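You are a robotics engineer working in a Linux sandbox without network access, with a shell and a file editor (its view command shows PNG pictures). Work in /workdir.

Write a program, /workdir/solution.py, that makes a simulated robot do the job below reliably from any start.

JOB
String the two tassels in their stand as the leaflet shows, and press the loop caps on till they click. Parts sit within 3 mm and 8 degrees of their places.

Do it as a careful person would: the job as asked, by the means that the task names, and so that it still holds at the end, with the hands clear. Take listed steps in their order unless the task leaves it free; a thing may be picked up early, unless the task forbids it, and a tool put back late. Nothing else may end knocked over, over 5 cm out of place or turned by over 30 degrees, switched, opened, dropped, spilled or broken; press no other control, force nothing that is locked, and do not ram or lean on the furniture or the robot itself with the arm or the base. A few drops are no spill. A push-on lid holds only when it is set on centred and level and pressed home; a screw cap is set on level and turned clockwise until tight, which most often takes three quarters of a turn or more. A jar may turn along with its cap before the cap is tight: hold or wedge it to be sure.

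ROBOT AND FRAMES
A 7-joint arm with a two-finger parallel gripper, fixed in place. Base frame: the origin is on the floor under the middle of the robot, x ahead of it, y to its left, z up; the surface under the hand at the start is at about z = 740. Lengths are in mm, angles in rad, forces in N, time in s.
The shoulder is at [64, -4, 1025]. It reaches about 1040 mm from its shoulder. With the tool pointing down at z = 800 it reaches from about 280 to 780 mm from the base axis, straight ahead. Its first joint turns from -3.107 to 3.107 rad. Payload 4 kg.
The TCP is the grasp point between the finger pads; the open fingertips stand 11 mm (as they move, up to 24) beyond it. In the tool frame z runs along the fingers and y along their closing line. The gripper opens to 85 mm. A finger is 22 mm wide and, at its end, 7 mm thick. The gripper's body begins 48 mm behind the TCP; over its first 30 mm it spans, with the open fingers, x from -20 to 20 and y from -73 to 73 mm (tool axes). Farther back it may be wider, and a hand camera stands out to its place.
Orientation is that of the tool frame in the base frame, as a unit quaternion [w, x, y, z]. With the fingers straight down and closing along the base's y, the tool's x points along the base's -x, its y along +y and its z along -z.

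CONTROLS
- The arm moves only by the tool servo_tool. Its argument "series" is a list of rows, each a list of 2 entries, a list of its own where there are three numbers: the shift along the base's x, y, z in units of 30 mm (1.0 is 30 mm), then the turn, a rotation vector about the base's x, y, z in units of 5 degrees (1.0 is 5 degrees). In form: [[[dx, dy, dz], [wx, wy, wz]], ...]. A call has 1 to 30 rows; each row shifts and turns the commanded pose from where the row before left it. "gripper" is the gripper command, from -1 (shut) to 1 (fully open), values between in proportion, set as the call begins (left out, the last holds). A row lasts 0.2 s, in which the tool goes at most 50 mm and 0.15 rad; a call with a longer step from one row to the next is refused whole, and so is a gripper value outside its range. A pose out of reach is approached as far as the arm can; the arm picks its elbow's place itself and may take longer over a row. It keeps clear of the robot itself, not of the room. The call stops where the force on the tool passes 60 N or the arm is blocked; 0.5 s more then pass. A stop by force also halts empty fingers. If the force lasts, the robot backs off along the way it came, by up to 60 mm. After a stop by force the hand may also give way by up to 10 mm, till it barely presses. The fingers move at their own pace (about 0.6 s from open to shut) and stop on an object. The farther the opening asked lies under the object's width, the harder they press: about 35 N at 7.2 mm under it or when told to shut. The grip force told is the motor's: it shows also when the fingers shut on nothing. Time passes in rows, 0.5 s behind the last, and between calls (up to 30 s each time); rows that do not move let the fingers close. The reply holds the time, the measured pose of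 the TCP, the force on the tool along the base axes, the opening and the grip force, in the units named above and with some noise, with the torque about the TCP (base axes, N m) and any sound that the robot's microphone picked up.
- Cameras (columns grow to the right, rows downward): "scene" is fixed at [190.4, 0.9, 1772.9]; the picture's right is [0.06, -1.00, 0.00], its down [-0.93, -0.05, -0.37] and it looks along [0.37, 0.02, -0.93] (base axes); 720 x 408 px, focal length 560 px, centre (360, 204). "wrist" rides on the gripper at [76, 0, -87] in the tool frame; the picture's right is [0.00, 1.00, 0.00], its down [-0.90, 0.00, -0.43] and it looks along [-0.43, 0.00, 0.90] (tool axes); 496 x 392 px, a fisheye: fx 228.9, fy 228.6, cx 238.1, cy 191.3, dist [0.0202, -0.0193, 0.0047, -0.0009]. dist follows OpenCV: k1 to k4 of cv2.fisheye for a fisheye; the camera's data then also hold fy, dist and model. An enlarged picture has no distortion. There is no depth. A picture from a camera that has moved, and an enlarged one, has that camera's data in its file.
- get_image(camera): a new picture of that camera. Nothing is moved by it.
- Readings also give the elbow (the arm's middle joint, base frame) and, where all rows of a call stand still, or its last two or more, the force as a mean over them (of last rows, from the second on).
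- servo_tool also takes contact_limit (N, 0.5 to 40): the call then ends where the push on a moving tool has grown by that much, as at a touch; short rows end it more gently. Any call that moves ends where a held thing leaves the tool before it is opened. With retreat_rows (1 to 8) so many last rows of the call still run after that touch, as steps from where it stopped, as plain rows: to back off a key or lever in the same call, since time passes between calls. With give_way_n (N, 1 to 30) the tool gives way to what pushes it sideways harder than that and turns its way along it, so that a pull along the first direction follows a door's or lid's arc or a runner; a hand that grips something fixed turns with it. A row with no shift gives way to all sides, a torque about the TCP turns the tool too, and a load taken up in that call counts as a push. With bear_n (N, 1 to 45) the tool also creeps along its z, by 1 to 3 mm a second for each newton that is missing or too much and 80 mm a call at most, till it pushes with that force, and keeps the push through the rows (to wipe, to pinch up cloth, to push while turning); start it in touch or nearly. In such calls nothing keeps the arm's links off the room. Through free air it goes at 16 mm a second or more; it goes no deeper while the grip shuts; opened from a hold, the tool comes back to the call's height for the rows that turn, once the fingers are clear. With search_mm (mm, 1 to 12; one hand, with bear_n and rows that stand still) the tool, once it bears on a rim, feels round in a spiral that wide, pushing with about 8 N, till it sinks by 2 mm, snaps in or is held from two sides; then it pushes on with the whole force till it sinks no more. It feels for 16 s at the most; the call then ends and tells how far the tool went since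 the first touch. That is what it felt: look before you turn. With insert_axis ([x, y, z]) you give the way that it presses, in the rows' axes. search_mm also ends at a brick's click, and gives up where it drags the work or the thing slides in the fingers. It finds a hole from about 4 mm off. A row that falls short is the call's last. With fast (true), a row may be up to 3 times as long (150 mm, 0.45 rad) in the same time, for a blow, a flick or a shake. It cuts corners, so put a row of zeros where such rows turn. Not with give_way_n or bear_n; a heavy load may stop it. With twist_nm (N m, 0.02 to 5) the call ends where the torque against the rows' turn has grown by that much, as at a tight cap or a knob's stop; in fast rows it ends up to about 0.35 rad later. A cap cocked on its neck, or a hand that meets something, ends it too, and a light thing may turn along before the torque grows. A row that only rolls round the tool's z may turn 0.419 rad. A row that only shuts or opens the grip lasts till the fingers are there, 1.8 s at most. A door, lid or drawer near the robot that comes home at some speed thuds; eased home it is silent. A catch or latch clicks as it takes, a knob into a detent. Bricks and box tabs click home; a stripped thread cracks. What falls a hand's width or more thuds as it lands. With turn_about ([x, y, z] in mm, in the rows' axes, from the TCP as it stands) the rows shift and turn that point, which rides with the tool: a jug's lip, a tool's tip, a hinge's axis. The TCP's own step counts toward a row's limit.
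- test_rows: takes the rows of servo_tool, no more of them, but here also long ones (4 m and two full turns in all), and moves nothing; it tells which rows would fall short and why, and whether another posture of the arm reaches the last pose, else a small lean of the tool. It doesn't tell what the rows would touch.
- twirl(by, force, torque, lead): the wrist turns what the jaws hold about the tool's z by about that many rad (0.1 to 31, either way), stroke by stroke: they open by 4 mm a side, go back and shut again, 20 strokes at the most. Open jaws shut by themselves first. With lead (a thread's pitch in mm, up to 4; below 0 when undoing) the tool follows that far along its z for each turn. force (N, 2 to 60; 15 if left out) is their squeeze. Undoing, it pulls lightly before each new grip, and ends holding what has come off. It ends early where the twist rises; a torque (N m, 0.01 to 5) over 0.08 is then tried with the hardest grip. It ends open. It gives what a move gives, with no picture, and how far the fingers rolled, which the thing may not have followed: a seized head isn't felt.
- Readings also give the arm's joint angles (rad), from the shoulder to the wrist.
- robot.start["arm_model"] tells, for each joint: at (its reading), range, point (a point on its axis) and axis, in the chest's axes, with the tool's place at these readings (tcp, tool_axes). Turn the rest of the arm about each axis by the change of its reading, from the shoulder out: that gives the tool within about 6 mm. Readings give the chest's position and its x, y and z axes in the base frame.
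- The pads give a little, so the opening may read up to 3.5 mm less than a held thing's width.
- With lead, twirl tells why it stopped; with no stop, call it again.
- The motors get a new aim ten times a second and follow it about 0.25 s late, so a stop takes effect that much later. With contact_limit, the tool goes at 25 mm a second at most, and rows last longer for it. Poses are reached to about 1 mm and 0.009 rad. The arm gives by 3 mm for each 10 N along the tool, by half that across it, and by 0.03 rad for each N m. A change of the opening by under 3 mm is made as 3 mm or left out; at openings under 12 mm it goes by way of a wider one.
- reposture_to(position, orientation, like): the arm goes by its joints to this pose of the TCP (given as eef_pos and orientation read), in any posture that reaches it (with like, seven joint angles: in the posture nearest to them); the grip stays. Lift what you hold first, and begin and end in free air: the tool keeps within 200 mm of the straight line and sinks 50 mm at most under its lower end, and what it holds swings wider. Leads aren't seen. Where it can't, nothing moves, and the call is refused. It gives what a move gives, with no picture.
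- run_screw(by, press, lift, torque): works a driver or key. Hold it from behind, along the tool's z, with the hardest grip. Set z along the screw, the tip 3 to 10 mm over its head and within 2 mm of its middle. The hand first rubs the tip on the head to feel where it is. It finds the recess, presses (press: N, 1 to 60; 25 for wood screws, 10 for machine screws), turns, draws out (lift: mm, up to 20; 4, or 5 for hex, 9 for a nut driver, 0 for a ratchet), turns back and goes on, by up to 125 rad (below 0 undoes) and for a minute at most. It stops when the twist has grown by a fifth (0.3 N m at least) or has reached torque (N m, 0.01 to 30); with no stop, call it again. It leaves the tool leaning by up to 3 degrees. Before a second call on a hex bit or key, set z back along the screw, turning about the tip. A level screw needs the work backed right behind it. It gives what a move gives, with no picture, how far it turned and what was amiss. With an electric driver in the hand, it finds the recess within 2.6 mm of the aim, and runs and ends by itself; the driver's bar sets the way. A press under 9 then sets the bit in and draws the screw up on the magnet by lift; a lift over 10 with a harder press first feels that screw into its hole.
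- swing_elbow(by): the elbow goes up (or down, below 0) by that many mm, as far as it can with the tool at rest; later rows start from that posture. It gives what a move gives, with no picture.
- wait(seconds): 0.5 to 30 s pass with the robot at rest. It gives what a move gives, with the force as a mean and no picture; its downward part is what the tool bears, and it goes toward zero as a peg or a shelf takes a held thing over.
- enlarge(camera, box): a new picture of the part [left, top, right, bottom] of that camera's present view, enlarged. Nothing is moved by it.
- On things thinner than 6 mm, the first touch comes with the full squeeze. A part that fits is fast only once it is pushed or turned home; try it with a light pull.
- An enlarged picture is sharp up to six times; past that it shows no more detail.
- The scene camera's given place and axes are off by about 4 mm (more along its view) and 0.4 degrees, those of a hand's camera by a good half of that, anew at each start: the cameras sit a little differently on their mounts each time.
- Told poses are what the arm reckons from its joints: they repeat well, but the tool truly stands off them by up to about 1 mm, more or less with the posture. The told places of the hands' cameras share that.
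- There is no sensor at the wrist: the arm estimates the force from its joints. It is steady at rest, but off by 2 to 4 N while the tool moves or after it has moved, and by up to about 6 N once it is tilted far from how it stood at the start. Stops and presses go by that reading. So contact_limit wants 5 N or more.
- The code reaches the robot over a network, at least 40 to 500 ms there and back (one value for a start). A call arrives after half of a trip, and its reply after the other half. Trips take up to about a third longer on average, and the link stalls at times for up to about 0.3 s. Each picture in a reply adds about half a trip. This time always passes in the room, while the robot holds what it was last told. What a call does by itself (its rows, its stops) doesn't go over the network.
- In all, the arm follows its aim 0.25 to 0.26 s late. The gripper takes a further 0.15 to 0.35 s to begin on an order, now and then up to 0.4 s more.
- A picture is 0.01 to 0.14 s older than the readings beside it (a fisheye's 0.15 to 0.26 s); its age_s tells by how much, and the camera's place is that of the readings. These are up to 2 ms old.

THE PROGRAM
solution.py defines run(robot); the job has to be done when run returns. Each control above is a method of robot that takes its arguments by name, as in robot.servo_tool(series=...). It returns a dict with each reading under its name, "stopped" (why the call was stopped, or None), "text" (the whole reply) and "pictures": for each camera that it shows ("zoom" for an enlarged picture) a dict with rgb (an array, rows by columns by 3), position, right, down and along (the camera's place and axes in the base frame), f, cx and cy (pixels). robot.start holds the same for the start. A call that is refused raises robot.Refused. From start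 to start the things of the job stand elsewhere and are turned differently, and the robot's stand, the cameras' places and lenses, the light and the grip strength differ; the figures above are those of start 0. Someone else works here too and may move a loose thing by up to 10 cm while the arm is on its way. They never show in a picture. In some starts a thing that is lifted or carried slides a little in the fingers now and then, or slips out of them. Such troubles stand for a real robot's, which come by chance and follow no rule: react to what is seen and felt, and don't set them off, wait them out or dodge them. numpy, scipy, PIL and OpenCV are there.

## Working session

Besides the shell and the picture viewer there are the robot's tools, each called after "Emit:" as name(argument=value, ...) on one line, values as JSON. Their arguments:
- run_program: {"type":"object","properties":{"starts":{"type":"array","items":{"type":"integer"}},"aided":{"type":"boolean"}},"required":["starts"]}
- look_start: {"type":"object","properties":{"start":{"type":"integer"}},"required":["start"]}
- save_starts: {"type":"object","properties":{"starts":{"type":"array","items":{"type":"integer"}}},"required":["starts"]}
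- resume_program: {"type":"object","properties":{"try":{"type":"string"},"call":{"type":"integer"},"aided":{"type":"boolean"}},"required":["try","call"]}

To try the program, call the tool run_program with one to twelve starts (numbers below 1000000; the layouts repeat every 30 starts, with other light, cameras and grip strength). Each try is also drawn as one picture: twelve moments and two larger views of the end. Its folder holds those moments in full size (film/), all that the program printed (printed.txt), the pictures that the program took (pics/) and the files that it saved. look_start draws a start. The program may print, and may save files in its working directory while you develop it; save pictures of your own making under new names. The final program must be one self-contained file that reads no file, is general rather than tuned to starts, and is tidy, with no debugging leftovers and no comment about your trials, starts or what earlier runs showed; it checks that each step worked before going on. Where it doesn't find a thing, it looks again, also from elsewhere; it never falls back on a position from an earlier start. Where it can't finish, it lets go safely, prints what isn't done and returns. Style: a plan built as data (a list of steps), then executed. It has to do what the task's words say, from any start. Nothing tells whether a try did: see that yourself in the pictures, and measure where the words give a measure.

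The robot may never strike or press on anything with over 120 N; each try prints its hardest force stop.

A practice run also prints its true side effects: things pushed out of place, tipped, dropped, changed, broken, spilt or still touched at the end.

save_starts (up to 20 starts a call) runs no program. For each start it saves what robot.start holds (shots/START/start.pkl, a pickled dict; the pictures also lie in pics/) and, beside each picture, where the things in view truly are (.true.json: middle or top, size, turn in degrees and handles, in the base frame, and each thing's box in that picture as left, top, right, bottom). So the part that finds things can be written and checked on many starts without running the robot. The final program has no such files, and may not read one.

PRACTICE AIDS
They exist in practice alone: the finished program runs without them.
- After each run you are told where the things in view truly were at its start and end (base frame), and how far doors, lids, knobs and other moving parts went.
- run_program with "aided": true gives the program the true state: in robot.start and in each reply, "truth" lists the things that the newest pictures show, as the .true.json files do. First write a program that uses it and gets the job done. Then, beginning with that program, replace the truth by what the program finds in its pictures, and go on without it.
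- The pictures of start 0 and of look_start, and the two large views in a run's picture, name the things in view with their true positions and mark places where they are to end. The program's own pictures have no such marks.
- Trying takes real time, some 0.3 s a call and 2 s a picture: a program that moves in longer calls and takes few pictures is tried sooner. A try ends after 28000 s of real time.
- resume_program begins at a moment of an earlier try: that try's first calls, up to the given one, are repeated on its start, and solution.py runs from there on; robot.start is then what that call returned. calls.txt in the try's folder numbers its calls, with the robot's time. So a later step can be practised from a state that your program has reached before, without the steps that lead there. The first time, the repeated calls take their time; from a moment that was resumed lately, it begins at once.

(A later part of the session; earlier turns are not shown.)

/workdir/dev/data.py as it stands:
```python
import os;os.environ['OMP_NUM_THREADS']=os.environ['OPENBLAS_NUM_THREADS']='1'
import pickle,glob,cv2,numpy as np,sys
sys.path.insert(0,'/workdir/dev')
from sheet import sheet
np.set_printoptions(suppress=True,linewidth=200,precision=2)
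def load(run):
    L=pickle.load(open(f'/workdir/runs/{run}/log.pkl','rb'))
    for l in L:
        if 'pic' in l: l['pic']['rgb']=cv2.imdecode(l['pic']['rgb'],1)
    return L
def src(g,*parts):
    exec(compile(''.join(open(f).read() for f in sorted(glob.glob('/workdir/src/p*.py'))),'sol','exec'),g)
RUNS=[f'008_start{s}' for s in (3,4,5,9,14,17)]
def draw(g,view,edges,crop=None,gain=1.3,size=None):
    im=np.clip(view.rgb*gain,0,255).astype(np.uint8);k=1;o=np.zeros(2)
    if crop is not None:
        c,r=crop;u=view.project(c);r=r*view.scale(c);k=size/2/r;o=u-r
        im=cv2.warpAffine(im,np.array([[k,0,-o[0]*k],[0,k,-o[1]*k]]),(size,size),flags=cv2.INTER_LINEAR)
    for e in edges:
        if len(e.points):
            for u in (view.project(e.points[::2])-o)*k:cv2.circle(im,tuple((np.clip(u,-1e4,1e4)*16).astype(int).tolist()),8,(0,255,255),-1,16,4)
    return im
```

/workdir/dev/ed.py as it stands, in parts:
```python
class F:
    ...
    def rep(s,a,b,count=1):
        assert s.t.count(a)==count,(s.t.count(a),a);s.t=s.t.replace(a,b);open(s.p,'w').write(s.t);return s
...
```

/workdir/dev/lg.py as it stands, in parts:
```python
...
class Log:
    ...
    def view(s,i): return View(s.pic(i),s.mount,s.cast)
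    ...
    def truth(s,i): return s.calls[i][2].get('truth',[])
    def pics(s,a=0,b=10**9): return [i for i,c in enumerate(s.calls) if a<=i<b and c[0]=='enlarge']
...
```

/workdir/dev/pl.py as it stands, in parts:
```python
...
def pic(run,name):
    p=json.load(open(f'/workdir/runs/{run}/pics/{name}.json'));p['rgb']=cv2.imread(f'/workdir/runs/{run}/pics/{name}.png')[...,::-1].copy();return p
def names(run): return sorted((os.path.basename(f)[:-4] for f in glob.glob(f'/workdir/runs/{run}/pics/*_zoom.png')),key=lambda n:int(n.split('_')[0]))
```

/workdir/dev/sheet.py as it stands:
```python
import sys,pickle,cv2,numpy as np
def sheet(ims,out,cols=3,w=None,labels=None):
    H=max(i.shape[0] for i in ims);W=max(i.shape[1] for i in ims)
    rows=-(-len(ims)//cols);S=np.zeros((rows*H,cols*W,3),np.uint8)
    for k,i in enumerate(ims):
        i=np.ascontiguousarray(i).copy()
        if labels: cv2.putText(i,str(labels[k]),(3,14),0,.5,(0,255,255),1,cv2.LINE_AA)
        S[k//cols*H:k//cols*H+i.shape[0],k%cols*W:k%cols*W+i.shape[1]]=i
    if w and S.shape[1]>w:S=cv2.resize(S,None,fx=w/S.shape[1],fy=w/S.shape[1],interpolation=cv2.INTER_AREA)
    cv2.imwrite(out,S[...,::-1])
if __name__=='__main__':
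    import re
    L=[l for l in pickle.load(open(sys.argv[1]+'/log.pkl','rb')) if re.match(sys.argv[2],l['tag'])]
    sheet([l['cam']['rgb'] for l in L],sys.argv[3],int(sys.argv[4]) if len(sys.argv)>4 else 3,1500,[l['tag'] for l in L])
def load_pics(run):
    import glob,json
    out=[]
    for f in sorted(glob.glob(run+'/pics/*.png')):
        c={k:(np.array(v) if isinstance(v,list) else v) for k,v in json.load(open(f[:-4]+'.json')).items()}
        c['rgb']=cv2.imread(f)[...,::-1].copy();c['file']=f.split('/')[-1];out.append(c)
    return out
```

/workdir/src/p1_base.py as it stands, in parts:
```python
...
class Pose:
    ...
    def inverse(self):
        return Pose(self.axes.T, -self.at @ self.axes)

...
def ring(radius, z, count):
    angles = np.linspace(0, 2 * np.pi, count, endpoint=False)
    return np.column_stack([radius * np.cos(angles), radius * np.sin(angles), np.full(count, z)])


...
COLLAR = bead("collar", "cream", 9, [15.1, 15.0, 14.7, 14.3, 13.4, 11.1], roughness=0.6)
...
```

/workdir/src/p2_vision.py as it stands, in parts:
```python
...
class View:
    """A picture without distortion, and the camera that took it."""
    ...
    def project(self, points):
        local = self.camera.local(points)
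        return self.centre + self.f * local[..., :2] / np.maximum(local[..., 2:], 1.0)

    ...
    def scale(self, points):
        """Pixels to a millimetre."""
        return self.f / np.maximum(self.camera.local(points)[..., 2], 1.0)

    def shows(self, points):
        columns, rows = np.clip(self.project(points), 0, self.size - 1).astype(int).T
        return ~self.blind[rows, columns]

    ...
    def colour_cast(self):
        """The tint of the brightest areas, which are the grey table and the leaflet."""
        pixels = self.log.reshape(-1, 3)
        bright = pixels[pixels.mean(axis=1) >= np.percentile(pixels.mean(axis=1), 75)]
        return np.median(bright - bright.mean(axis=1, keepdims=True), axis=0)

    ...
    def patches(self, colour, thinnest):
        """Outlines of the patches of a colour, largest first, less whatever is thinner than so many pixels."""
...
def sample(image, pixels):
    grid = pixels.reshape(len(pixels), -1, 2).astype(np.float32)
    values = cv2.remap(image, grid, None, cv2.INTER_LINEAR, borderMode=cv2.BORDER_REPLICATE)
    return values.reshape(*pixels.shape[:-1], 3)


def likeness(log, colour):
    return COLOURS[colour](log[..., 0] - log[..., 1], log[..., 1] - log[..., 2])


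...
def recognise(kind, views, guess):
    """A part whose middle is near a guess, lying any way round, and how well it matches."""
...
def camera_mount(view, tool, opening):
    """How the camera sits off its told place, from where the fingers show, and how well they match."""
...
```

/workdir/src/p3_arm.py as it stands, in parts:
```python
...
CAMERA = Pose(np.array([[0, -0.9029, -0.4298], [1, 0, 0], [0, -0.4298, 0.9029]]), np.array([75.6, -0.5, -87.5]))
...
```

```bash
cd /workdir && cat dev/lg.py dev/pl.py; cat dev/ed.py; cat build.sh
```

```text
from data import *
src(globals())
class Log:
    def __init__(s,run):
        s.run=run;d=pickle.load(open(f'/workdir/runs/{run}/log.pkl','rb'));s.__dict__.update(d)
        s.mount=Pose(*s.S['mount']) if 'mount' in s.S else None;s.cast=s.S.get('cast',0.)
    def pic(s,i):
        p=dict(list(s.calls[i][2]['pictures'].values())[0]);p['rgb']=cv2.imdecode(p['rgb'],1);return p
    def view(s,i): return View(s.pic(i),s.mount,s.cast)
    def tool(s,i):
        r=s.calls[i][2];w,x,y,z=r['orientation'];return Pose(Rotation.from_quat([x,y,z,w]).as_matrix(),np.array(r['eef_pos']))
    def truth(s,i): return s.calls[i][2].get('truth',[])
    def pics(s,a=0,b=10**9): return [i for i,c in enumerate(s.calls) if a<=i<b and c[0]=='enlarge']
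    def show(s,a,b):
        for i in range(a,min(b,len(s.calls))):
            n,k,r=s.calls[i]
            if isinstance(r,str):print(i,n,r[:100]);continue
            print(i,n,(np.sum(k['series'],0)[0]*30).round(1) if 'series' in k else '',{a:round(b,2) for a,b in k.items() if a in('gripper','contact_limit')} or '',r.get('eef_pos'),r.get('wrist_force'),r.get('opening'),r.get('grasp_force'),(r['stopped'] or '')[:60],{a:b for a,b in r.items() if 'sound' in a} or '')
def kind_of(f):
    return SKIRT if 'skirt' in f['step'] else [k for k in KINDS if k.name in f['step']][0]
def crops(L,pt,idx,r=40,size=220):
    ims=[];lab=[]
    for i in idx:
        v=L.view(i)
        if v.shows(np.array(pt,float)): ims.append(draw(0,v,[],(np.array(pt,float),r),size=size));lab.append(f'{i} {v.scale(np.array(pt,float)):.1f}')
    return ims,lab
def samples(what,kind=None):
    for s in (pickle.load(open(f,'rb')) for f in sorted(glob.glob(f'/workdir/dev/smp/*:{what}:{kind.name if kind else "*"}'))):
        if s['what']==what and (kind is None or s['kind']==kind.name):
            s['k']=[k for k in KINDS if k.name==s['kind']][0];s['pose']=Pose(*s['pose']);s['tool']=Pose(*s['tool'])
            s['views']=[View(dict(p,rgb=cv2.imdecode(p['rgb'],1)),Pose(*s['mount']),s['cast']) for p in s['pics']];s['id']=f"{s['run']}:{s['call']}"
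            yield s
def err(part,t):
    k=part.kind;return part.pose(UP*(92 if k is SKIRT else 15.8 if k is CAP else k.height/2))-t['centre']
from data import *
import json
src(globals())
def pic(run,name):
    p=json.load(open(f'/workdir/runs/{run}/pics/{name}.json'));p['rgb']=cv2.imread(f'/workdir/runs/{run}/pics/{name}.png')[...,::-1].copy();return p
def names(run): return sorted((os.path.basename(f)[:-4] for f in glob.glob(f'/workdir/runs/{run}/pics/*_zoom.png')),key=lambda n:int(n.split('_')[0]))
class F:
    def __init__(s,n):
        import glob;s.p=glob.glob(f'/workdir/src/p{n}*.py')[0] if isinstance(n,int) else '/workdir/'+n;s.t=open(s.p).read()
    def rep(s,a,b,count=1):
        assert s.t.count(a)==count,(s.t.count(a),a);s.t=s.t.replace(a,b);open(s.p,'w').write(s.t);return s
    def between(s,a,b,new):
        i=s.t.index(a);j=s.t.index(b,i) if b else len(s.t);s.t=s.t[:i]+new+s.t[j:];open(s.p,'w').write(s.t);return s
#!/bin/bash
# build.sh [dev]
cd /workdir; python - "$@" <<'P'
import glob,sys
s='\n\n\n'.join(open(f).read().strip('\n') for f in sorted(glob.glob('src/p*.py')))+'\n'
for a in sys.argv[1:]: s+=open('dev/wrap.py' if a=='dev' else a).read()
compile(s,'solution.py','exec');open('solution.py','w').write(s);print(len(s.split('\n')),'lines')
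P
```

```bash
cd /workdir/dev && cat data.py | head -70; cat wrap.py; grep -n -i -E "collar|None" ../runs/028_start26/trace.txt | head -60
```

```text
import os;os.environ['OMP_NUM_THREADS']=os.environ['OPENBLAS_NUM_THREADS']='1'
import pickle,glob,cv2,numpy as np,sys
sys.path.insert(0,'/workdir/dev')
from sheet import sheet
np.set_printoptions(suppress=True,linewidth=200,precision=2)
def load(run):
    L=pickle.load(open(f'/workdir/runs/{run}/log.pkl','rb'))
    for l in L:
        if 'pic' in l: l['pic']['rgb']=cv2.imdecode(l['pic']['rgb'],1)
    return L
def src(g,*parts):
    exec(compile(''.join(open(f).read() for f in sorted(glob.glob('/workdir/src/p*.py'))),'sol','exec'),g)
RUNS=[f'008_start{s}' for s in (3,4,5,9,14,17)]
def draw(g,view,edges,crop=None,gain=1.3,size=None):
    im=np.clip(view.rgb*gain,0,255).astype(np.uint8);k=1;o=np.zeros(2)
    if crop is not None:
        c,r=crop;u=view.project(c);r=r*view.scale(c);k=size/2/r;o=u-r
        im=cv2.warpAffine(im,np.array([[k,0,-o[0]*k],[0,k,-o[1]*k]]),(size,size),flags=cv2.INTER_LINEAR)
    for e in edges:
        if len(e.points):
            for u in (view.project(e.points[::2])-o)*k:cv2.circle(im,tuple((np.clip(u,-1e4,1e4)*16).astype(int).tolist()),8,(0,255,255),-1,16,4)
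    return im


# ======== dev logging ========
import pickle as _pk, sys as _sys, traceback as _tb, time as _tm
np.set_printoptions(suppress=True,linewidth=200,precision=1)
_LOG=[];_F=open('trace.txt','w');_CALLS=[]
def _p(*a): print(len(_CALLS),*a,file=_F,flush=True)
class _Rob:
    def __init__(s,r): s.r=r;s.start=r.start;s.Refused=r.Refused;s.truth=[]
    def __getattr__(s,n):
        def f(**k):
            try: rep=getattr(s.r,n)(**k)
            except s.Refused as e:
                _CALLS.append((n,k,str(e)));_p('REFUSED',n,str(e)[:150]);raise
            d={a:b for a,b in rep.items() if a!='pictures'}
            d['pictures']={c:{a:(cv2.imencode('.png',b)[1] if a=='rgb' else b) for a,b in p.items()} for c,p in rep.get('pictures',{}).items()}
            _CALLS.append((n,k,d))
            if d['pictures']: s.truth=rep.get('truth',[])
            if rep.get('stopped'): _p('  stopped',n,rep['stopped'][:110],rep.get('eef_pos'),rep.get('wrist_force'))
            for ln in rep['text'].split('\n'):
                if any(w in ln for w in('sound','heard','click','thud','microphone')): _p('  SOUND',ln[:200])
            if n=='test_rows' and 'fall short' in rep['text']: _p('  short',rep['text'][:200].replace('\n',' '))
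            if n=='reposture_to': _p('  reposture',np.array(rep['joint angles']))
            return rep
        return f
_run=run;_fit=fit
def fit(pose,views,*a,**k):
    r=_fit(pose,views,*a,**k);st=[f.name for f in _tb.extract_stack()[-6:-1] if f.name[0] not in '_<']
    _LOG.append(dict(st=st,call=len(_CALLS),views=[getattr(v,'call',None) for v in views],pose=(pose.axes,pose.at),out=(r[0].axes,r[0].at),match=r[1],step=_S.get('step')))
    return r
_look=Arm.look;_S={}
def _l(s,*a,**k):
    v=_look(s,*a,**k);v.call=len(_CALLS)-1;return v
Arm.look=_l
def _true(job,part):
    k=part.kind;c=part.pose(UP*(92 if k is SKIRT else 15.8 if k is CAP else k.height/2))
    T=[t for t in job.robot.truth if t['name']==k.name]
    if not T: return ''
    t=min(T,key=lambda t:np.linalg.norm(t['centre']-c));return f"err {c-t['centre']} tilt {t['tilt']} yaw {t['yaw']}"
def _wrap(cls,name,after):
    if not hasattr(cls,name): return
    f=getattr(cls,name)
    def _g(s,*a,**k):
        n=len(_LOG);before=getattr(s,'grasp',None);t=_tm.process_time()
        try: r=f(s,*a,**k)
        except Setback as e:
            _p('  FAIL',name,e,[round(float(l['match']),2) for l in _LOG[n:]][-8:]);raise
        _S['t']=_tm.process_time()-t
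        _p(' ',name,after(s,r,a,before),'m',round(float(max([l['match'] for l in _LOG[n:]] or [0])),2));return r
    setattr(cls,name,_g)
def _last(kind): return Part(kind,Pose(*_LOG[-1]['out']))
def _phi(g): return round(np.degrees(np.arctan2(g.grip.z[0],-g.grip.z[2])),1)
_wrap(Job,'measure',lambda s,r,a,b:r and f"{s.bench.mat.local(r.middle)} tilt {r.tilt:.0f} {_true(s,r)}")
_wrap(Job,'calibrate',lambda s,r,a,b:(_S.update(mount=(s.arm.mount.axes,s.arm.mount.at),cast=s.arm.cast),s.arm.mount.at,s.arm.cast*100)[1:])
_wrap(Planner,'grasp',lambda s,r,a,b:r and f"phi {_phi(r[0])} spot {r[0].grip(r[0].kind.waist*UP)-fingertip(r[0].width)*UP} hand {hand_angles(r[1].axes)} t {_S['t']:.1f}")
_wrap(Job,'pick',lambda s,r,a,b:f"open {s.arm.reply['opening']} shift {_LOG[-1]['out'][1]-_LOG[-1]['pose'][1]}")
_wrap(Job,'look_at_held',lambda s,r,a,b:f"slid {s.grasp.grip(b.kind.waist*UP)-b.grip(b.kind.waist*UP)} turned {Rotation.from_matrix(s.grasp.grip.axes@b.grip.axes.T).as_rotvec(degrees=True)} {_true(s,s.grasp.part(s.arm.pose))}")
_wrap(Job,'locate_stem',lambda s,r,a,b:s.bench.stand.local(r))
_wrap(Job,'locate_socket',lambda s,r,a,b:s.bench.stand.local(r))
_wrap(Job,'line_up',lambda s,r,a,b:f"{s.arm.pose.at-r.at} hand {hand_angles(r.axes)} j {np.array(s.arm.reply['joint angles'])} F {s.arm.reply['wrist_force']}")
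_wrap(Job,'lower',lambda s,r,a,b:f"{s.arm.pose.at-a[0].at} F {s.arm.reply['wrist_force']}")
_wrap(Planner,'low_way',lambda s,r,a,b:f"n {len(r)} z {[int(p.at[2]) for p in r[::5]]} t {_S['t']:.1f}")
_wrap(Job,'lay_down',lambda s,r,a,b:s.bench.mat.local(r.middle))
_wrap(Job,'inspect',lambda s,r,a,b:f"{'ok' if r else 'NONE'} {_last(a[0]).middle-Part(a[0],s.bench.seat(*a)).middle} tilt {_last(a[0]).tilt:.1f} twist {s.loop_twist(_last(a[0])):.1f} {_true(s,_last(a[0]))}")
_wrap(Job,'take_loop',lambda s,r,a,b:f"open {s.arm.reply['opening']} at {s.arm.pose.at} shift {_LOG[-1]['out'][1]-_LOG[-1]['pose'][1]}")
_wrap(Job,'press_till_click',lambda s,r,a,b:[(c[2]['eef_pos'][2],c[2]['wrist_force'][2]) for c in _CALLS[-6:] if 'eef_pos' in c[2] and 'wrist_force' in c[2]])
_wrap(Planner,'nudge',lambda s,r,a,b:r and f"at {s.bench.stand.local(a[0].middle)} hand {hand_angles(s.bench.stand.axes.T@r[0].axes)} by {(r[2].at-r[1].at)@s.bench.stand.axes} t {_S['t']:.1f}")
_co=Job.carry_out
def _c(s,step,**k):
    _S['step']=step.text;_p('STEP',step.text,'t',s.arm.reply['clock'],len(s.bench.loose) if s.bench else '');return _co(s,step,**k)
Job.carry_out=_c
def run(robot):
    r=_Rob(robot)
    try: _run(r)
    finally:
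        _pk.dump(dict(start=robot.start,calls=_CALLS,fits=_LOG,S=_S),open('log.pkl','wb'))
74:349 STEP string the left collar t 457.2 12
75:358   measure None m 0.0
86:410 STEP string the right collar t 532.3 10
87:419   measure None m 0.0
90:434   FAIL pick the collar is no longer where it was [0.0, 0.0]
91:434   FAIL line_up the collar is no longer where it was [1.0, 1.0, 0.0, 0.0]
92:444   inspect NONE [-0.5 -0.3  0.7] tilt 0.6 twist 0.5 err [   0.  -130.9    0.7] tilt 0 yaw -22.0 m 0.27
93:453   measure None m 0.0
180:833   inspect NONE [ 1.3  0.1 -2.5] tilt 0.6 twist -72.3 err [ 77.9 -75.4 206.6] tilt 138 yaw 71.0 m 0.45
```

```bash
cd /workdir/dev && sed -n 70,110p ../runs/028_start26/trace.txt | cut -c1-200; cat > c1.py <<'E'
from lg import *
L=Log('028_start26');ims=[];lab=[]
print('cast',L.cast)
for a,b in((349,372),(410,470)):
  for i in L.pics(a,b):
    v=L.view(i);T=[t for t in L.truth(i) if t['name']=='collar']
    for t in T:
        c=np.array(t['centre'],float)
        if not v.shows(c[None])[0]: continue
        pts=c+ring(9.,4.5,24);lg=sample(v.log,v.project(pts)[None])[0];rgb=sample(v.rgb,v.project(pts)[None])[0]
        bg=c+ring(25.,-4.5,24);lb=sample(v.log,v.project(bg)[None])[0];rb=sample(v.rgb,v.project(bg)[None])[0]
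        f=lambda l:np.median([l[:,0]-l[:,1],l[:,1]-l[:,2]],1).round(3)
        print(i,c,t['tilt'],'rgb',np.median(rgb,0).round(),np.array2string(f(lg),precision=3),'like',likeness(lg,'cream').mean().round(2),'| bg',np.median(rb,0).round(),np.array2string(f(lb),precision=3))
    ims.append(np.clip(v.rgb,0,255).astype(np.uint8));lab.append(str(i))
sheet(ims,'/tmp/a.png',6,1500,lab)
E
timeout 200 python c1.py
```

```text
333   lower [ 0.1  0.2 89.4] F [-0.4, 1.2, -1.3] m 0.0
334   lower [-0.3 -0.3  1.3] F [0.5, 1.0, 1.6] m 0.0
342   reposture [ 0.1  0.1 -0.   1.6  0.   1.2 -0.1]
349   inspect ok [-0.7 -0.   0.2] tilt 0.1 twist -0.8 err [-0.2 -0.6  0.2] tilt 0 yaw 1.0 m 0.93
349 STEP string the left collar t 457.2 12
358   measure None m 0.0
367   measure [-231.  -160.1   -4.5] tilt 0 err [-0.4 -1.3  0.5] tilt 0 yaw -124.0 m 1.0
367   grasp phi 38.0 spot [-9.  -0.  -2.5] hand [-83.4  38.   -0. ] t 0.2 m 0.0
379   pick open 28.8 shift [0.3 0.5 1.6] m 1.0
379   low_way n 39 z [810, 821, 866, 938, 974, 974, 983, 992] t 0.1 m 0.0
390   look_at_held slid [ 0.1 -0.  -0.2] turned [ 0.4 -0.2  0.3] err [0.1 0.  0.1] tilt 1 yaw -22.0 m 0.98
390   locate_stem [ -0.5  65.6 202.6] m 0.98
397   line_up [-0.4 -0.3 73.6] hand [16.5 38.2 -0.5] j [ 0.2  0.1 -0.1  2.2  0.5  0.1 -0.5] F [-0.4, 1.3, -1.7] m 1.0
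398   lower [-0.1  0.7 59.6] F [1.8, 2.5, -0.8] m 0.0
399   lower [-0.3 -0.   2.2] F [0.6, 2.1, 0.3] m 0.0
410   inspect ok [-0.3 -0.  -0.2] tilt 0.1 twist 0.1 err [ 0.4 -0.6 -0.2] tilt 0 yaw -22.0 m 0.95
410 STEP string the right collar t 532.3 10
419   measure None m 0.0
428   measure [-221.5  304.9   -4.5] tilt 0 err [ 0.  -0.4  0.5] tilt 0 yaw 10.0 m 1.0
428   grasp phi 38.0 spot [-9.   0.  -2.5] hand [50.1 38.   0. ] t 0.2 m 0.0
434   FAIL pick the collar is no longer where it was [0.0, 0.0]
434   FAIL line_up the collar is no longer where it was [1.0, 1.0, 0.0, 0.0]
444   inspect NONE [-0.5 -0.3  0.7] tilt 0.6 twist 0.5 err [   0.  -130.9    0.7] tilt 0 yaw -22.0 m 0.27
453   measure None m 0.0
462   measure [-236.9  222.9   -4.5] tilt 0 err [ 0.4 -0.4  0.5] tilt 0 yaw 3.0 m 1.0
462   grasp phi 38.0 spot [-9.  -0.  -2.5] hand [ 4.8 38.  -0. ] t 0.4 m 0.0
473   pick open 28.4 shift [-0.   0.3  1. ] m 1.0
473   low_way n 28 z [810, 821, 857, 938, 1001, 1001] t 0.1 m 0.0
483   look_at_held slid [-0.4 -0.1 -0.5] turned [ 0.3 -0.3  0.3] err [-0.6 -0.1  0.3] tilt 0 yaw 23.0 m 0.96
483   locate_stem [ -0.5 -64.6 203.3] m 1.0
488   line_up [ 0.1  0.3 73.1] hand [24.8 38.3 -0.4] j [-1.1  0.3 -1.1  2.2 -0.2  0.2  0.7] F [-1.5, 0.3, -2.1] m 1.0
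489   lower [ 0.3  0.4 60.4] F [-0.1, 1.9, -3.1] m 0.0
490   lower [ 0.7 -0.2  1.4] F [0.8, 3.7, 2.7] m 0.0
501   inspect ok [ 0.2 -0.4  0.2] tilt 0.3 twist 0.4 err [-0.3 -1.   0.2] tilt 0 yaw 23.0 m 0.94
501 STEP string the left ball mould t 643.0 8
510   measure [ 95.7 279.3  13.5] tilt 0 err [ 0.1 -0.5  0.5] tilt 0 yaw -170.0 m 1.0
510   grasp phi 38.0 spot [-1.5 -0.  -8. ] hand [29.5 38.   0. ] t 0.0 m 0.0
521   pick open 30.8 shift [-0.1  0.6  1.3] m 1.0
521   low_way n 23 z [821, 821, 875, 947, 992] t 0.1 m 0.0
531   look_at_held slid [-0.9  0.1  1.6] turned [-0.1  1.9 -0.1] err [ 0.5 -0.6 -2.4] tilt 0 yaw -179.0 m 0.76
531   locate_stem [ -0.7  65.8 202.6] m 1.0
cast [ 0.03  0.01 -0.05]
357 [376. -74. 744.] 0 rgb [255. 255. 225.] [-0.019  0.059] like 0.2 | bg [219. 215. 203.] [-0.004 -0.007]
361 [376. -74. 744.] 0 rgb [251. 242. 210.] [0.012 0.076] like 0.8 | bg [199. 195. 184.] [-0.004 -0.004]
364 [376. -74. 744.] 0 rgb [194. 185. 159.] [0.026 0.085] like 0.98 | bg [142. 144. 140.] [-0.034 -0.037]
366 [376. -74. 744.] 0 rgb [183. 174. 149.] [0.027 0.086] like 1.0 | bg [133. 135. 132.] [-0.035 -0.038]
422 [386. 390. 744.] 0 rgb [218. 197. 161.] [0.069 0.129] like 1.0 | bg [157. 152. 140.] [0.009 0.006]
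425 [386. 390. 744.] 0 rgb [145. 136. 114.] [0.041 0.107] like 1.0 | bg [96. 97. 94.] [-0.023 -0.036]
427 [386. 390. 744.] 0 rgb [159. 150. 125.] [0.042 0.107] like 1.0 | bg [107. 107. 104.] [-0.02  -0.037]
452 [370. 308. 744.] 0 rgb [183. 171. 145.] [0.043 0.093] like 1.0 | bg [133. 133. 129.] [-0.015 -0.029]
456 [370. 308. 744.] 0 rgb [212. 193. 157.] [0.068 0.136] like 1.0 | bg [152. 147. 137.] [0.009 0.01 ]
459 [370. 308. 744.] 0 rgb [138. 129. 107.] [0.043 0.11 ] like 1.0 | bg [92. 92. 90.] [-0.021 -0.034]
461 [370. 308. 744.] 0 rgb [149. 139. 116.] [0.046 0.106] like 1.0 | bg [100. 100.  97.] [-0.021 -0.034]
467 [370. 308. 744.] 0 rgb [129. 115.  92.] [0.089 0.139] like 1.0 | bg [88. 88. 85.] [ 0.012 -0.015]
```

View /tmp/a.png

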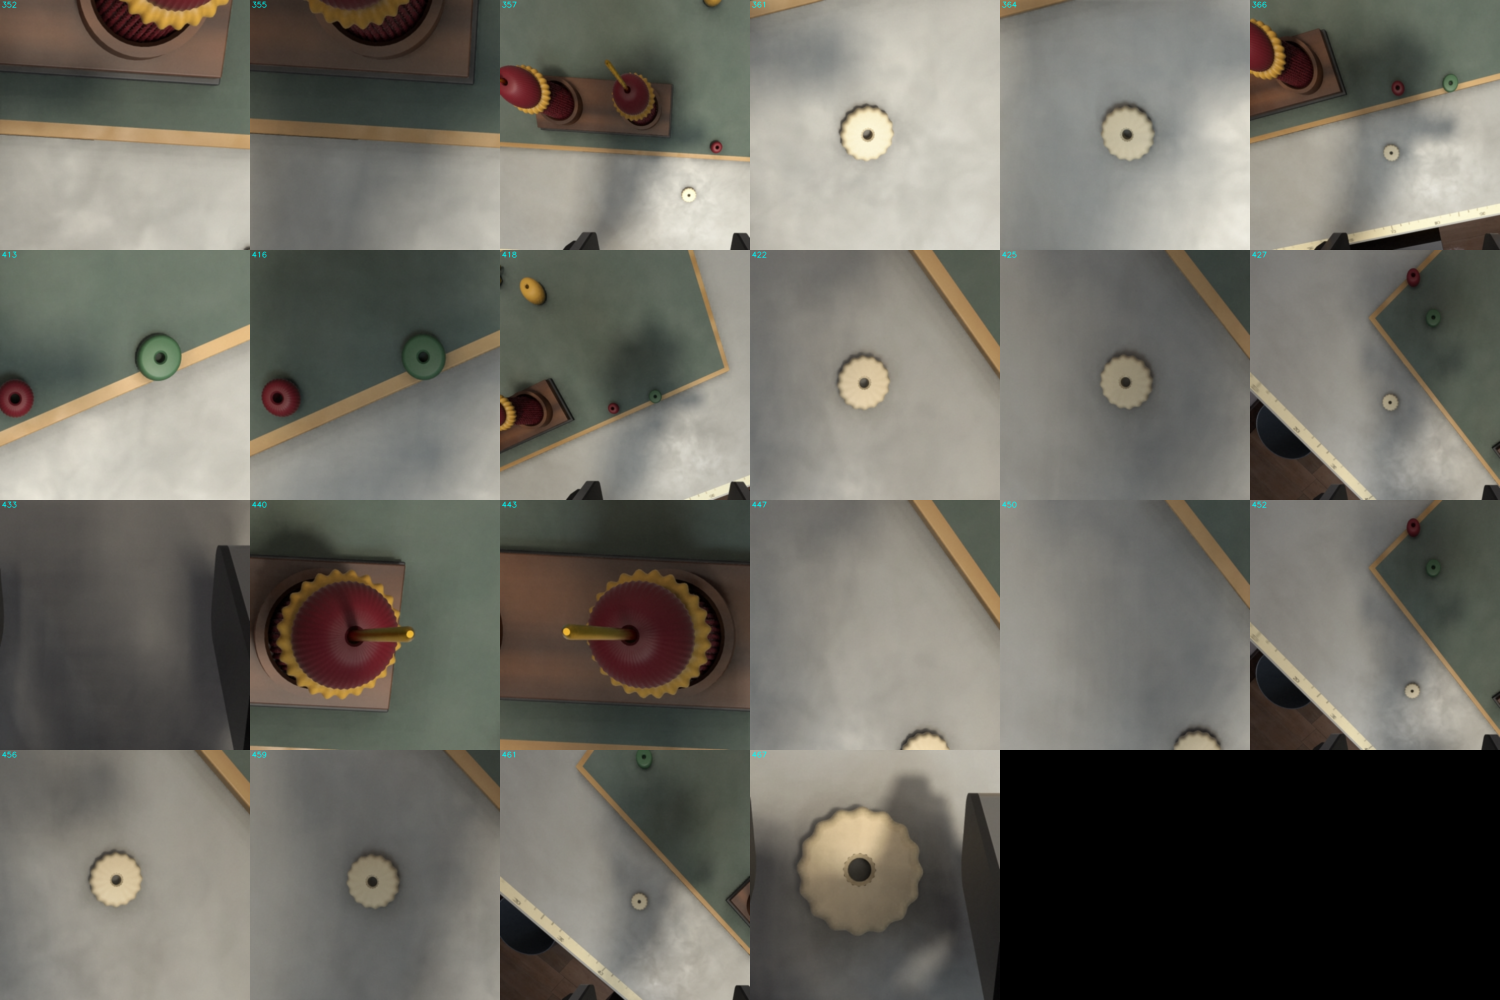

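```bash
cd /workdir/dev && cat ../runs/027_start26/printed.txt; cat > c2.py <<'E'
from pl import *
run='027_start26';N=names(run);print(N[:3])
cast=View(pic(run,N[0])).colour_cast();print(np.array2string(cast,precision=3))
ims=[];lab=[]
for n in N:
    i=int(n.split('_')[0])
    if i==int(N[0].split('_')[0]) or 350<=i<=640:
        v=View(pic(run,n),None,cast);l=likeness(v.log,'cream')
        im=np.clip(v.rgb,0,255).astype(np.uint8).copy();c,_=cv2.findContours((l>.5).astype(np.uint8),cv2.RETR_LIST,cv2.CHAIN_APPROX_NONE);cv2.drawContours(im,c,-1,(255,0,255),2)
        ims.append(im);lab.append(str(i))
print(len(ims));sheet(ims,'/tmp/a.png',10,1900,lab)
E
timeout 200 python c2.py
```

```text
string the right bell mould: the bell mould is no longer where it was
string the right collar: no collar is within the hand's reach
string the right collar: no collar is within the hand's reach
string the left small bead: a move was cut short (stopped in row 7: the held thing left the tool; the commanded pose is now the measured one)
Both tassels are strung, and both caps have clicked.
['008_zoom', '010_zoom', '015_zoom']
[ 0.034  0.014 -0.048]
68
```

View /tmp/a.png

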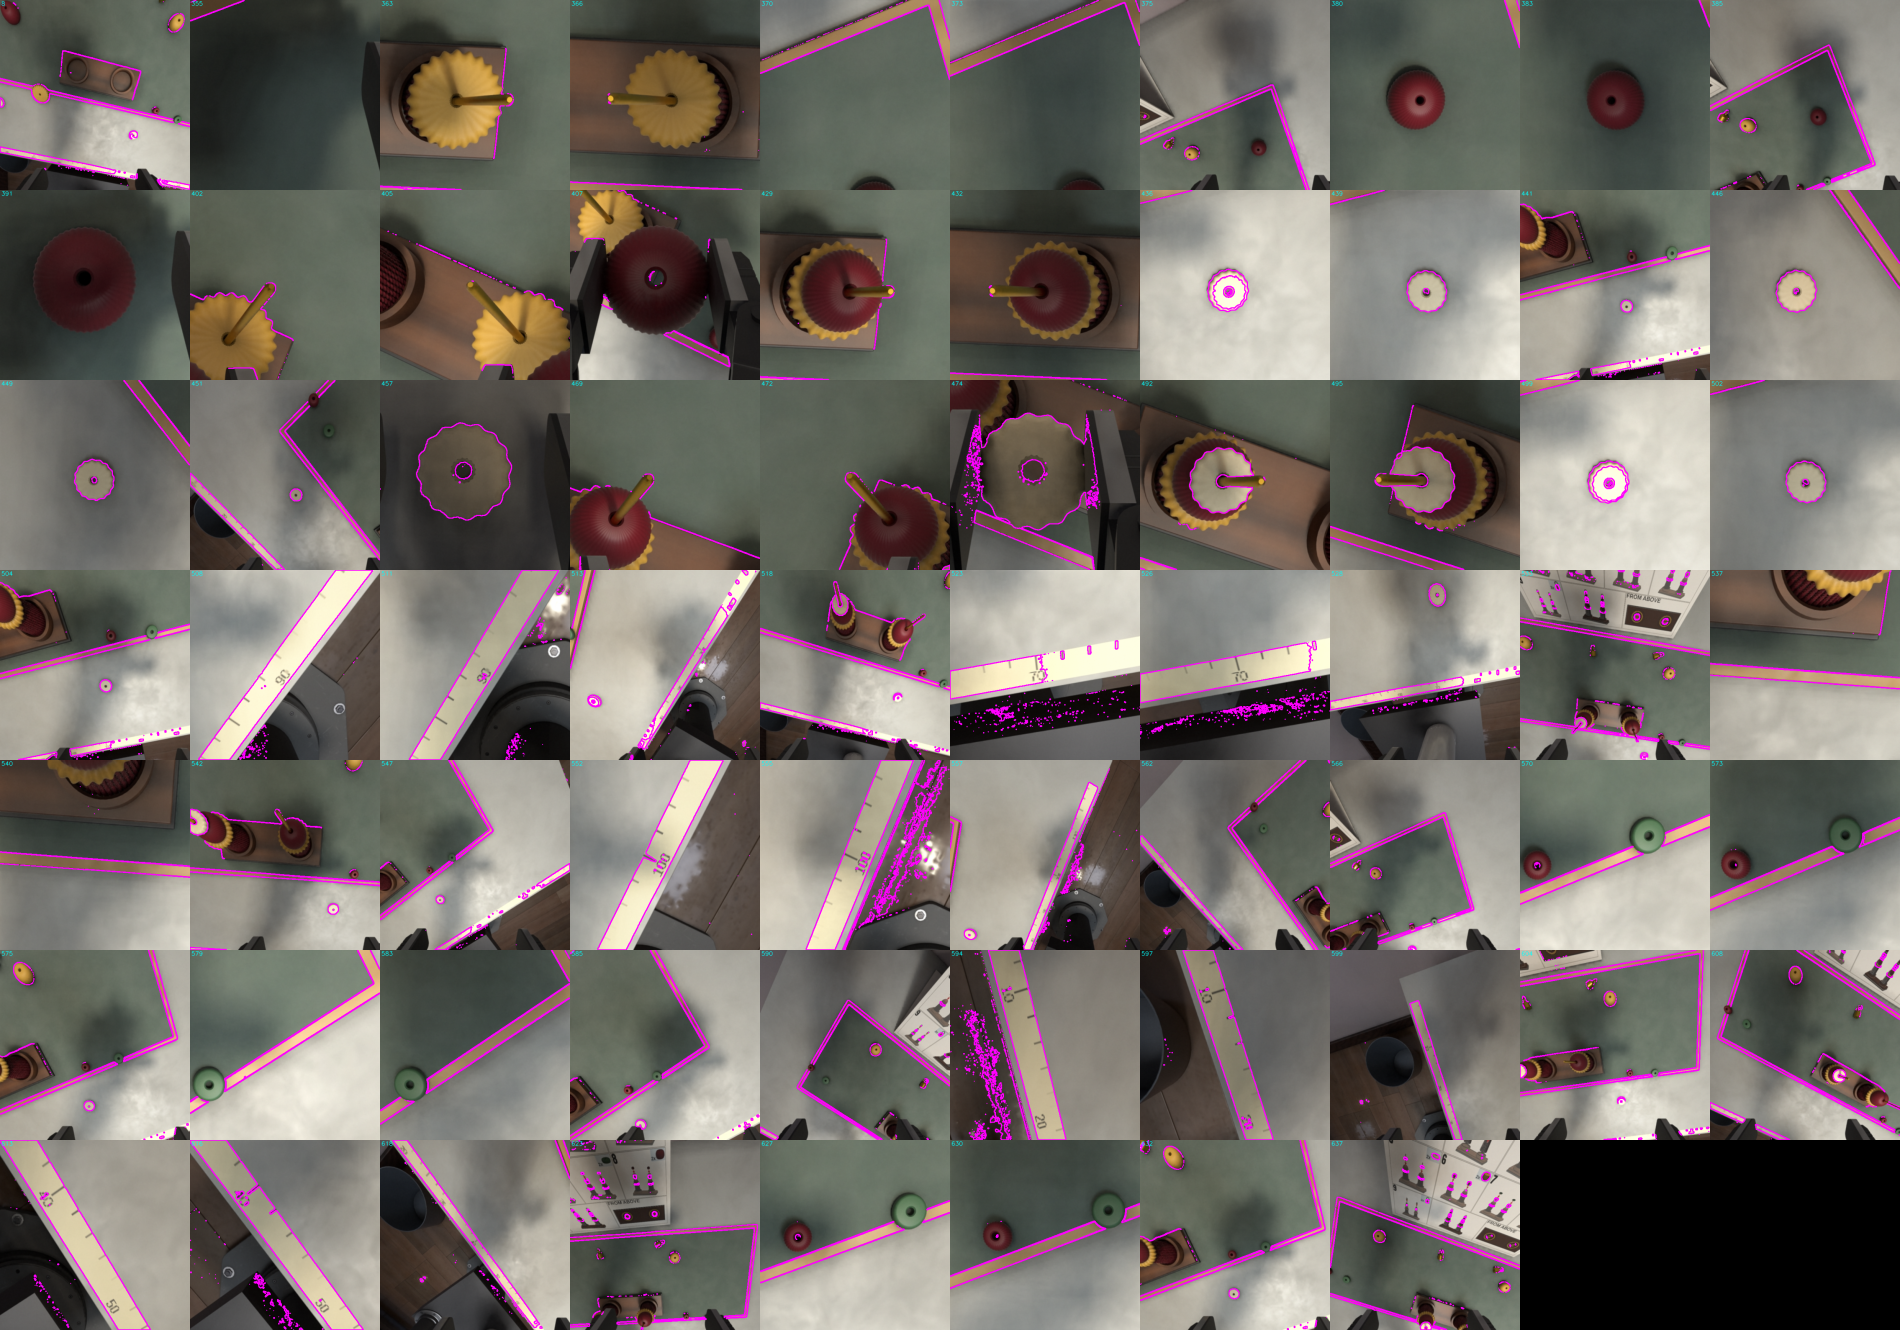

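```bash
cd /workdir/dev && grep -n -E "^ *(7|8|9|10|11|43[4-9]|44[0-2])\b" ../runs/027_start26/calls.txt | cut -c1-220; cat ../runs/027_start26/pics/010_zoom.json; cat > c3.py <<'E'
from pl import *
run='027_start26';N=names(run)
cast=View(pic(run,N[0])).colour_cast()
v=View(pic(run,N[1]),None,cast)
tool=v.camera@CAMERA.inverse()
mount,m=camera_mount(v,tool,85.0);print(mount.at,m)
for a,b in ((436,439),(499,502)):
    V=[View(pic(run,f'{i}_zoom'),mount,cast) for i in (a,b)]
    g=np.array([376.,-74,744.5])
    for v in V:
        pts=g+ring(9.,4.5,24);rgb=sample(v.rgb,v.project(pts)[None])[0];print(np.median(rgb,0),[cv2.contourArea(p)/v.scale(g)**2 for p in v.patches('cream',4*v.scale(g))])
    p,m=recognise(COLLAR,V,g);print(p and (p.middle,p.tilt),m)
E
timeout 200 python c3.py
```

```text
7:7 9.7 s enlarge
8:8 11.0 s wait
9:9 11.1 s enlarge
10:10 11.4 s test_rows
11:11 13.1 s servo_tool
434:434 539.1 s servo_tool
435:435 540.0 s servo_tool
436:436 540.8 s servo_tool
437:437 542.9 s servo_tool
438:438 546.0 s servo_tool
439:439 547.9 s servo_tool
440:440 548.9 s servo_tool
441:441 550.4 s servo_tool
442:442 552.5 s servo_tool
{"position": [449.6, 83.9, 1179.8], "right": [0.2131, -0.977, -0.0037], "down": [-0.9167, -0.2012, 0.3452], "along": [-0.3379, -0.0702, -0.9386], "f": 425.0, "cx": 245.0, "cy": 88.7, "age_s": 0.16}[3.22 0.21 2.57] 1.0
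[254.82 254.64 221.47] [np.float64(181.6356001076386), np.float64(50.97234499940577)]
[199.7  190.63 162.92] [np.float64(706.0973696445574)]
(array([375.68, -74.2 , 737.46]), np.float64(32.54954207323553)) 0.7304065110119587
[254.64 254.67 227.97] [np.float64(109.15757588817911), np.float64(48.06901202497247), np.float64(8.597037404294303), np.float64(8.597037404294303)]
[176.43 168.21 144.21] [np.float64(707.3576629727427)]
(array([377.65, -74.06, 738.63]), np.float64(47.60396742103821)) 0.6461723102818695
```

```bash
cd /workdir && cp -r src dev/src_027 && cd dev && cat > e.py <<'E'
from ed import F
F(1).rep("from scipy.ndimage import gaussian_filter1d","from scipy.ndimage import distance_transform_edt, gaussian_filter1d")
F(2).rep("self.log = (np.log(cv2.GaussianBlur(self.rgb, (0, 0), 0.7) + 8) - cast).astype(np.float32)",
 "self.log = (np.log(cv2.GaussianBlur(without_glare(self.rgb), (0, 0), 0.7) + 8) - cast).astype(np.float32)")
F(2).rep('''def grown(mask, pixels):''','''def without_glare(rgb):
    """A picture whose washed-out pixels have the colour of the nearest ones that are not."""
    washed_out = (rgb.max(axis=2) > 250) & (rgb.min(axis=2) > 160)
    return rgb[tuple(distance_transform_edt(washed_out, return_distances=False, return_indices=True))]


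def grown(mask, pixels):''')
E
python e.py; timeout 200 python c3.py; sed -i 's/350<=i<=640/430<=i<=640/' c2.py; timeout 200 python c2.py; ls; ls smp | cut -d: -f3,4 | sort | uniq -c | head -50
```

```text
[3.22 0.21 2.57] 1.0
[254.82 254.64 221.47] [np.float64(731.7639577231765)]
[199.7  190.63 162.92] [np.float64(706.0973696445574)]
(array([375.54, -75.26, 743.8 ]), np.float64(7.059788979647462)) 0.9999231874150262
[254.64 254.67 227.97] [np.float64(732.6081153419063)]
[176.43 168.21 144.21] [np.float64(707.3576629727427)]
(array([375.48, -75.24, 744.19]), np.float64(4.628700304082371)) 0.999930190403175
['008_zoom', '010_zoom', '015_zoom']
[ 0.034  0.014 -0.048]
54
bad1.pkl
bad2.pkl
c1.py
c2.py
c3.py
collect.py
data.py
e.py
e1.py
e2.py
e3.py
e4.py
e5.py
e6.py
ed.py
final_027.py
force.py
lg.py
lib0.py
m1.py
m2.py
m3.py
m4.py
mk.py
mouths.pkl
o1
picks.pkl
pl.py
sheet.py
smp
src_027
t1.py
t10.py
t11.py
t12.py
t13.py
t14.py
t15.py
t16.py
t17.py
t18.py
t19.py
t2.py
t20.py
t21.py
t22.py
t23.py
t24.py
t25.py
t26.py
t27.py
t28.py
t29.py
t3.py
t4.py
t5.py
t6.py
t7.py
t8.py
t9.py
v1.py
v2.py
wr.npy
wrap.py
x1.py
x2.py
x3.py
      1 012_start10.survey
      1 012_start11.survey
      1 012_start12.survey
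      1 012_start13.survey
      1 012_start14.survey
      1 012_start15.survey
      1 012_start16.survey
      1 012_start17.survey
      1 012_start18.survey
      1 012_start6.survey
      1 012_start7.survey
      1 012_start8.survey
    141 inspect:ball mould
    138 inspect:bell mould
    144 inspect:collar
    128 inspect:disc bead
    378 inspect:loop cap
    144 inspect:ruff
    133 inspect:small bead
    134 inspect:tassel skirt
    124 look_at_held:ball mould
    128 look_at_held:bell mould
    128 look_at_held:collar
    127 look_at_held:disc bead
    124 look_at_held:loop cap
    130 look_at_held:ruff
    123 look_at_held:small bead
    135 look_at_held:tassel skirt
    140 measure:ball mould
    142 measure:bell mould
    145 measure:collar
    125 measure:disc bead
    139 measure:loop cap
    143 measure:ruff
    126 measure:small bead
    134 measure:tassel skirt
    141 pick:ball mould
    142 pick:bell mould
    145 pick:collar
    128 pick:disc bead
    131 pick:loop cap
    143 pick:ruff
    127 pick:small bead
    135 pick:tassel skirt
    122 take_loop:loop cap
```

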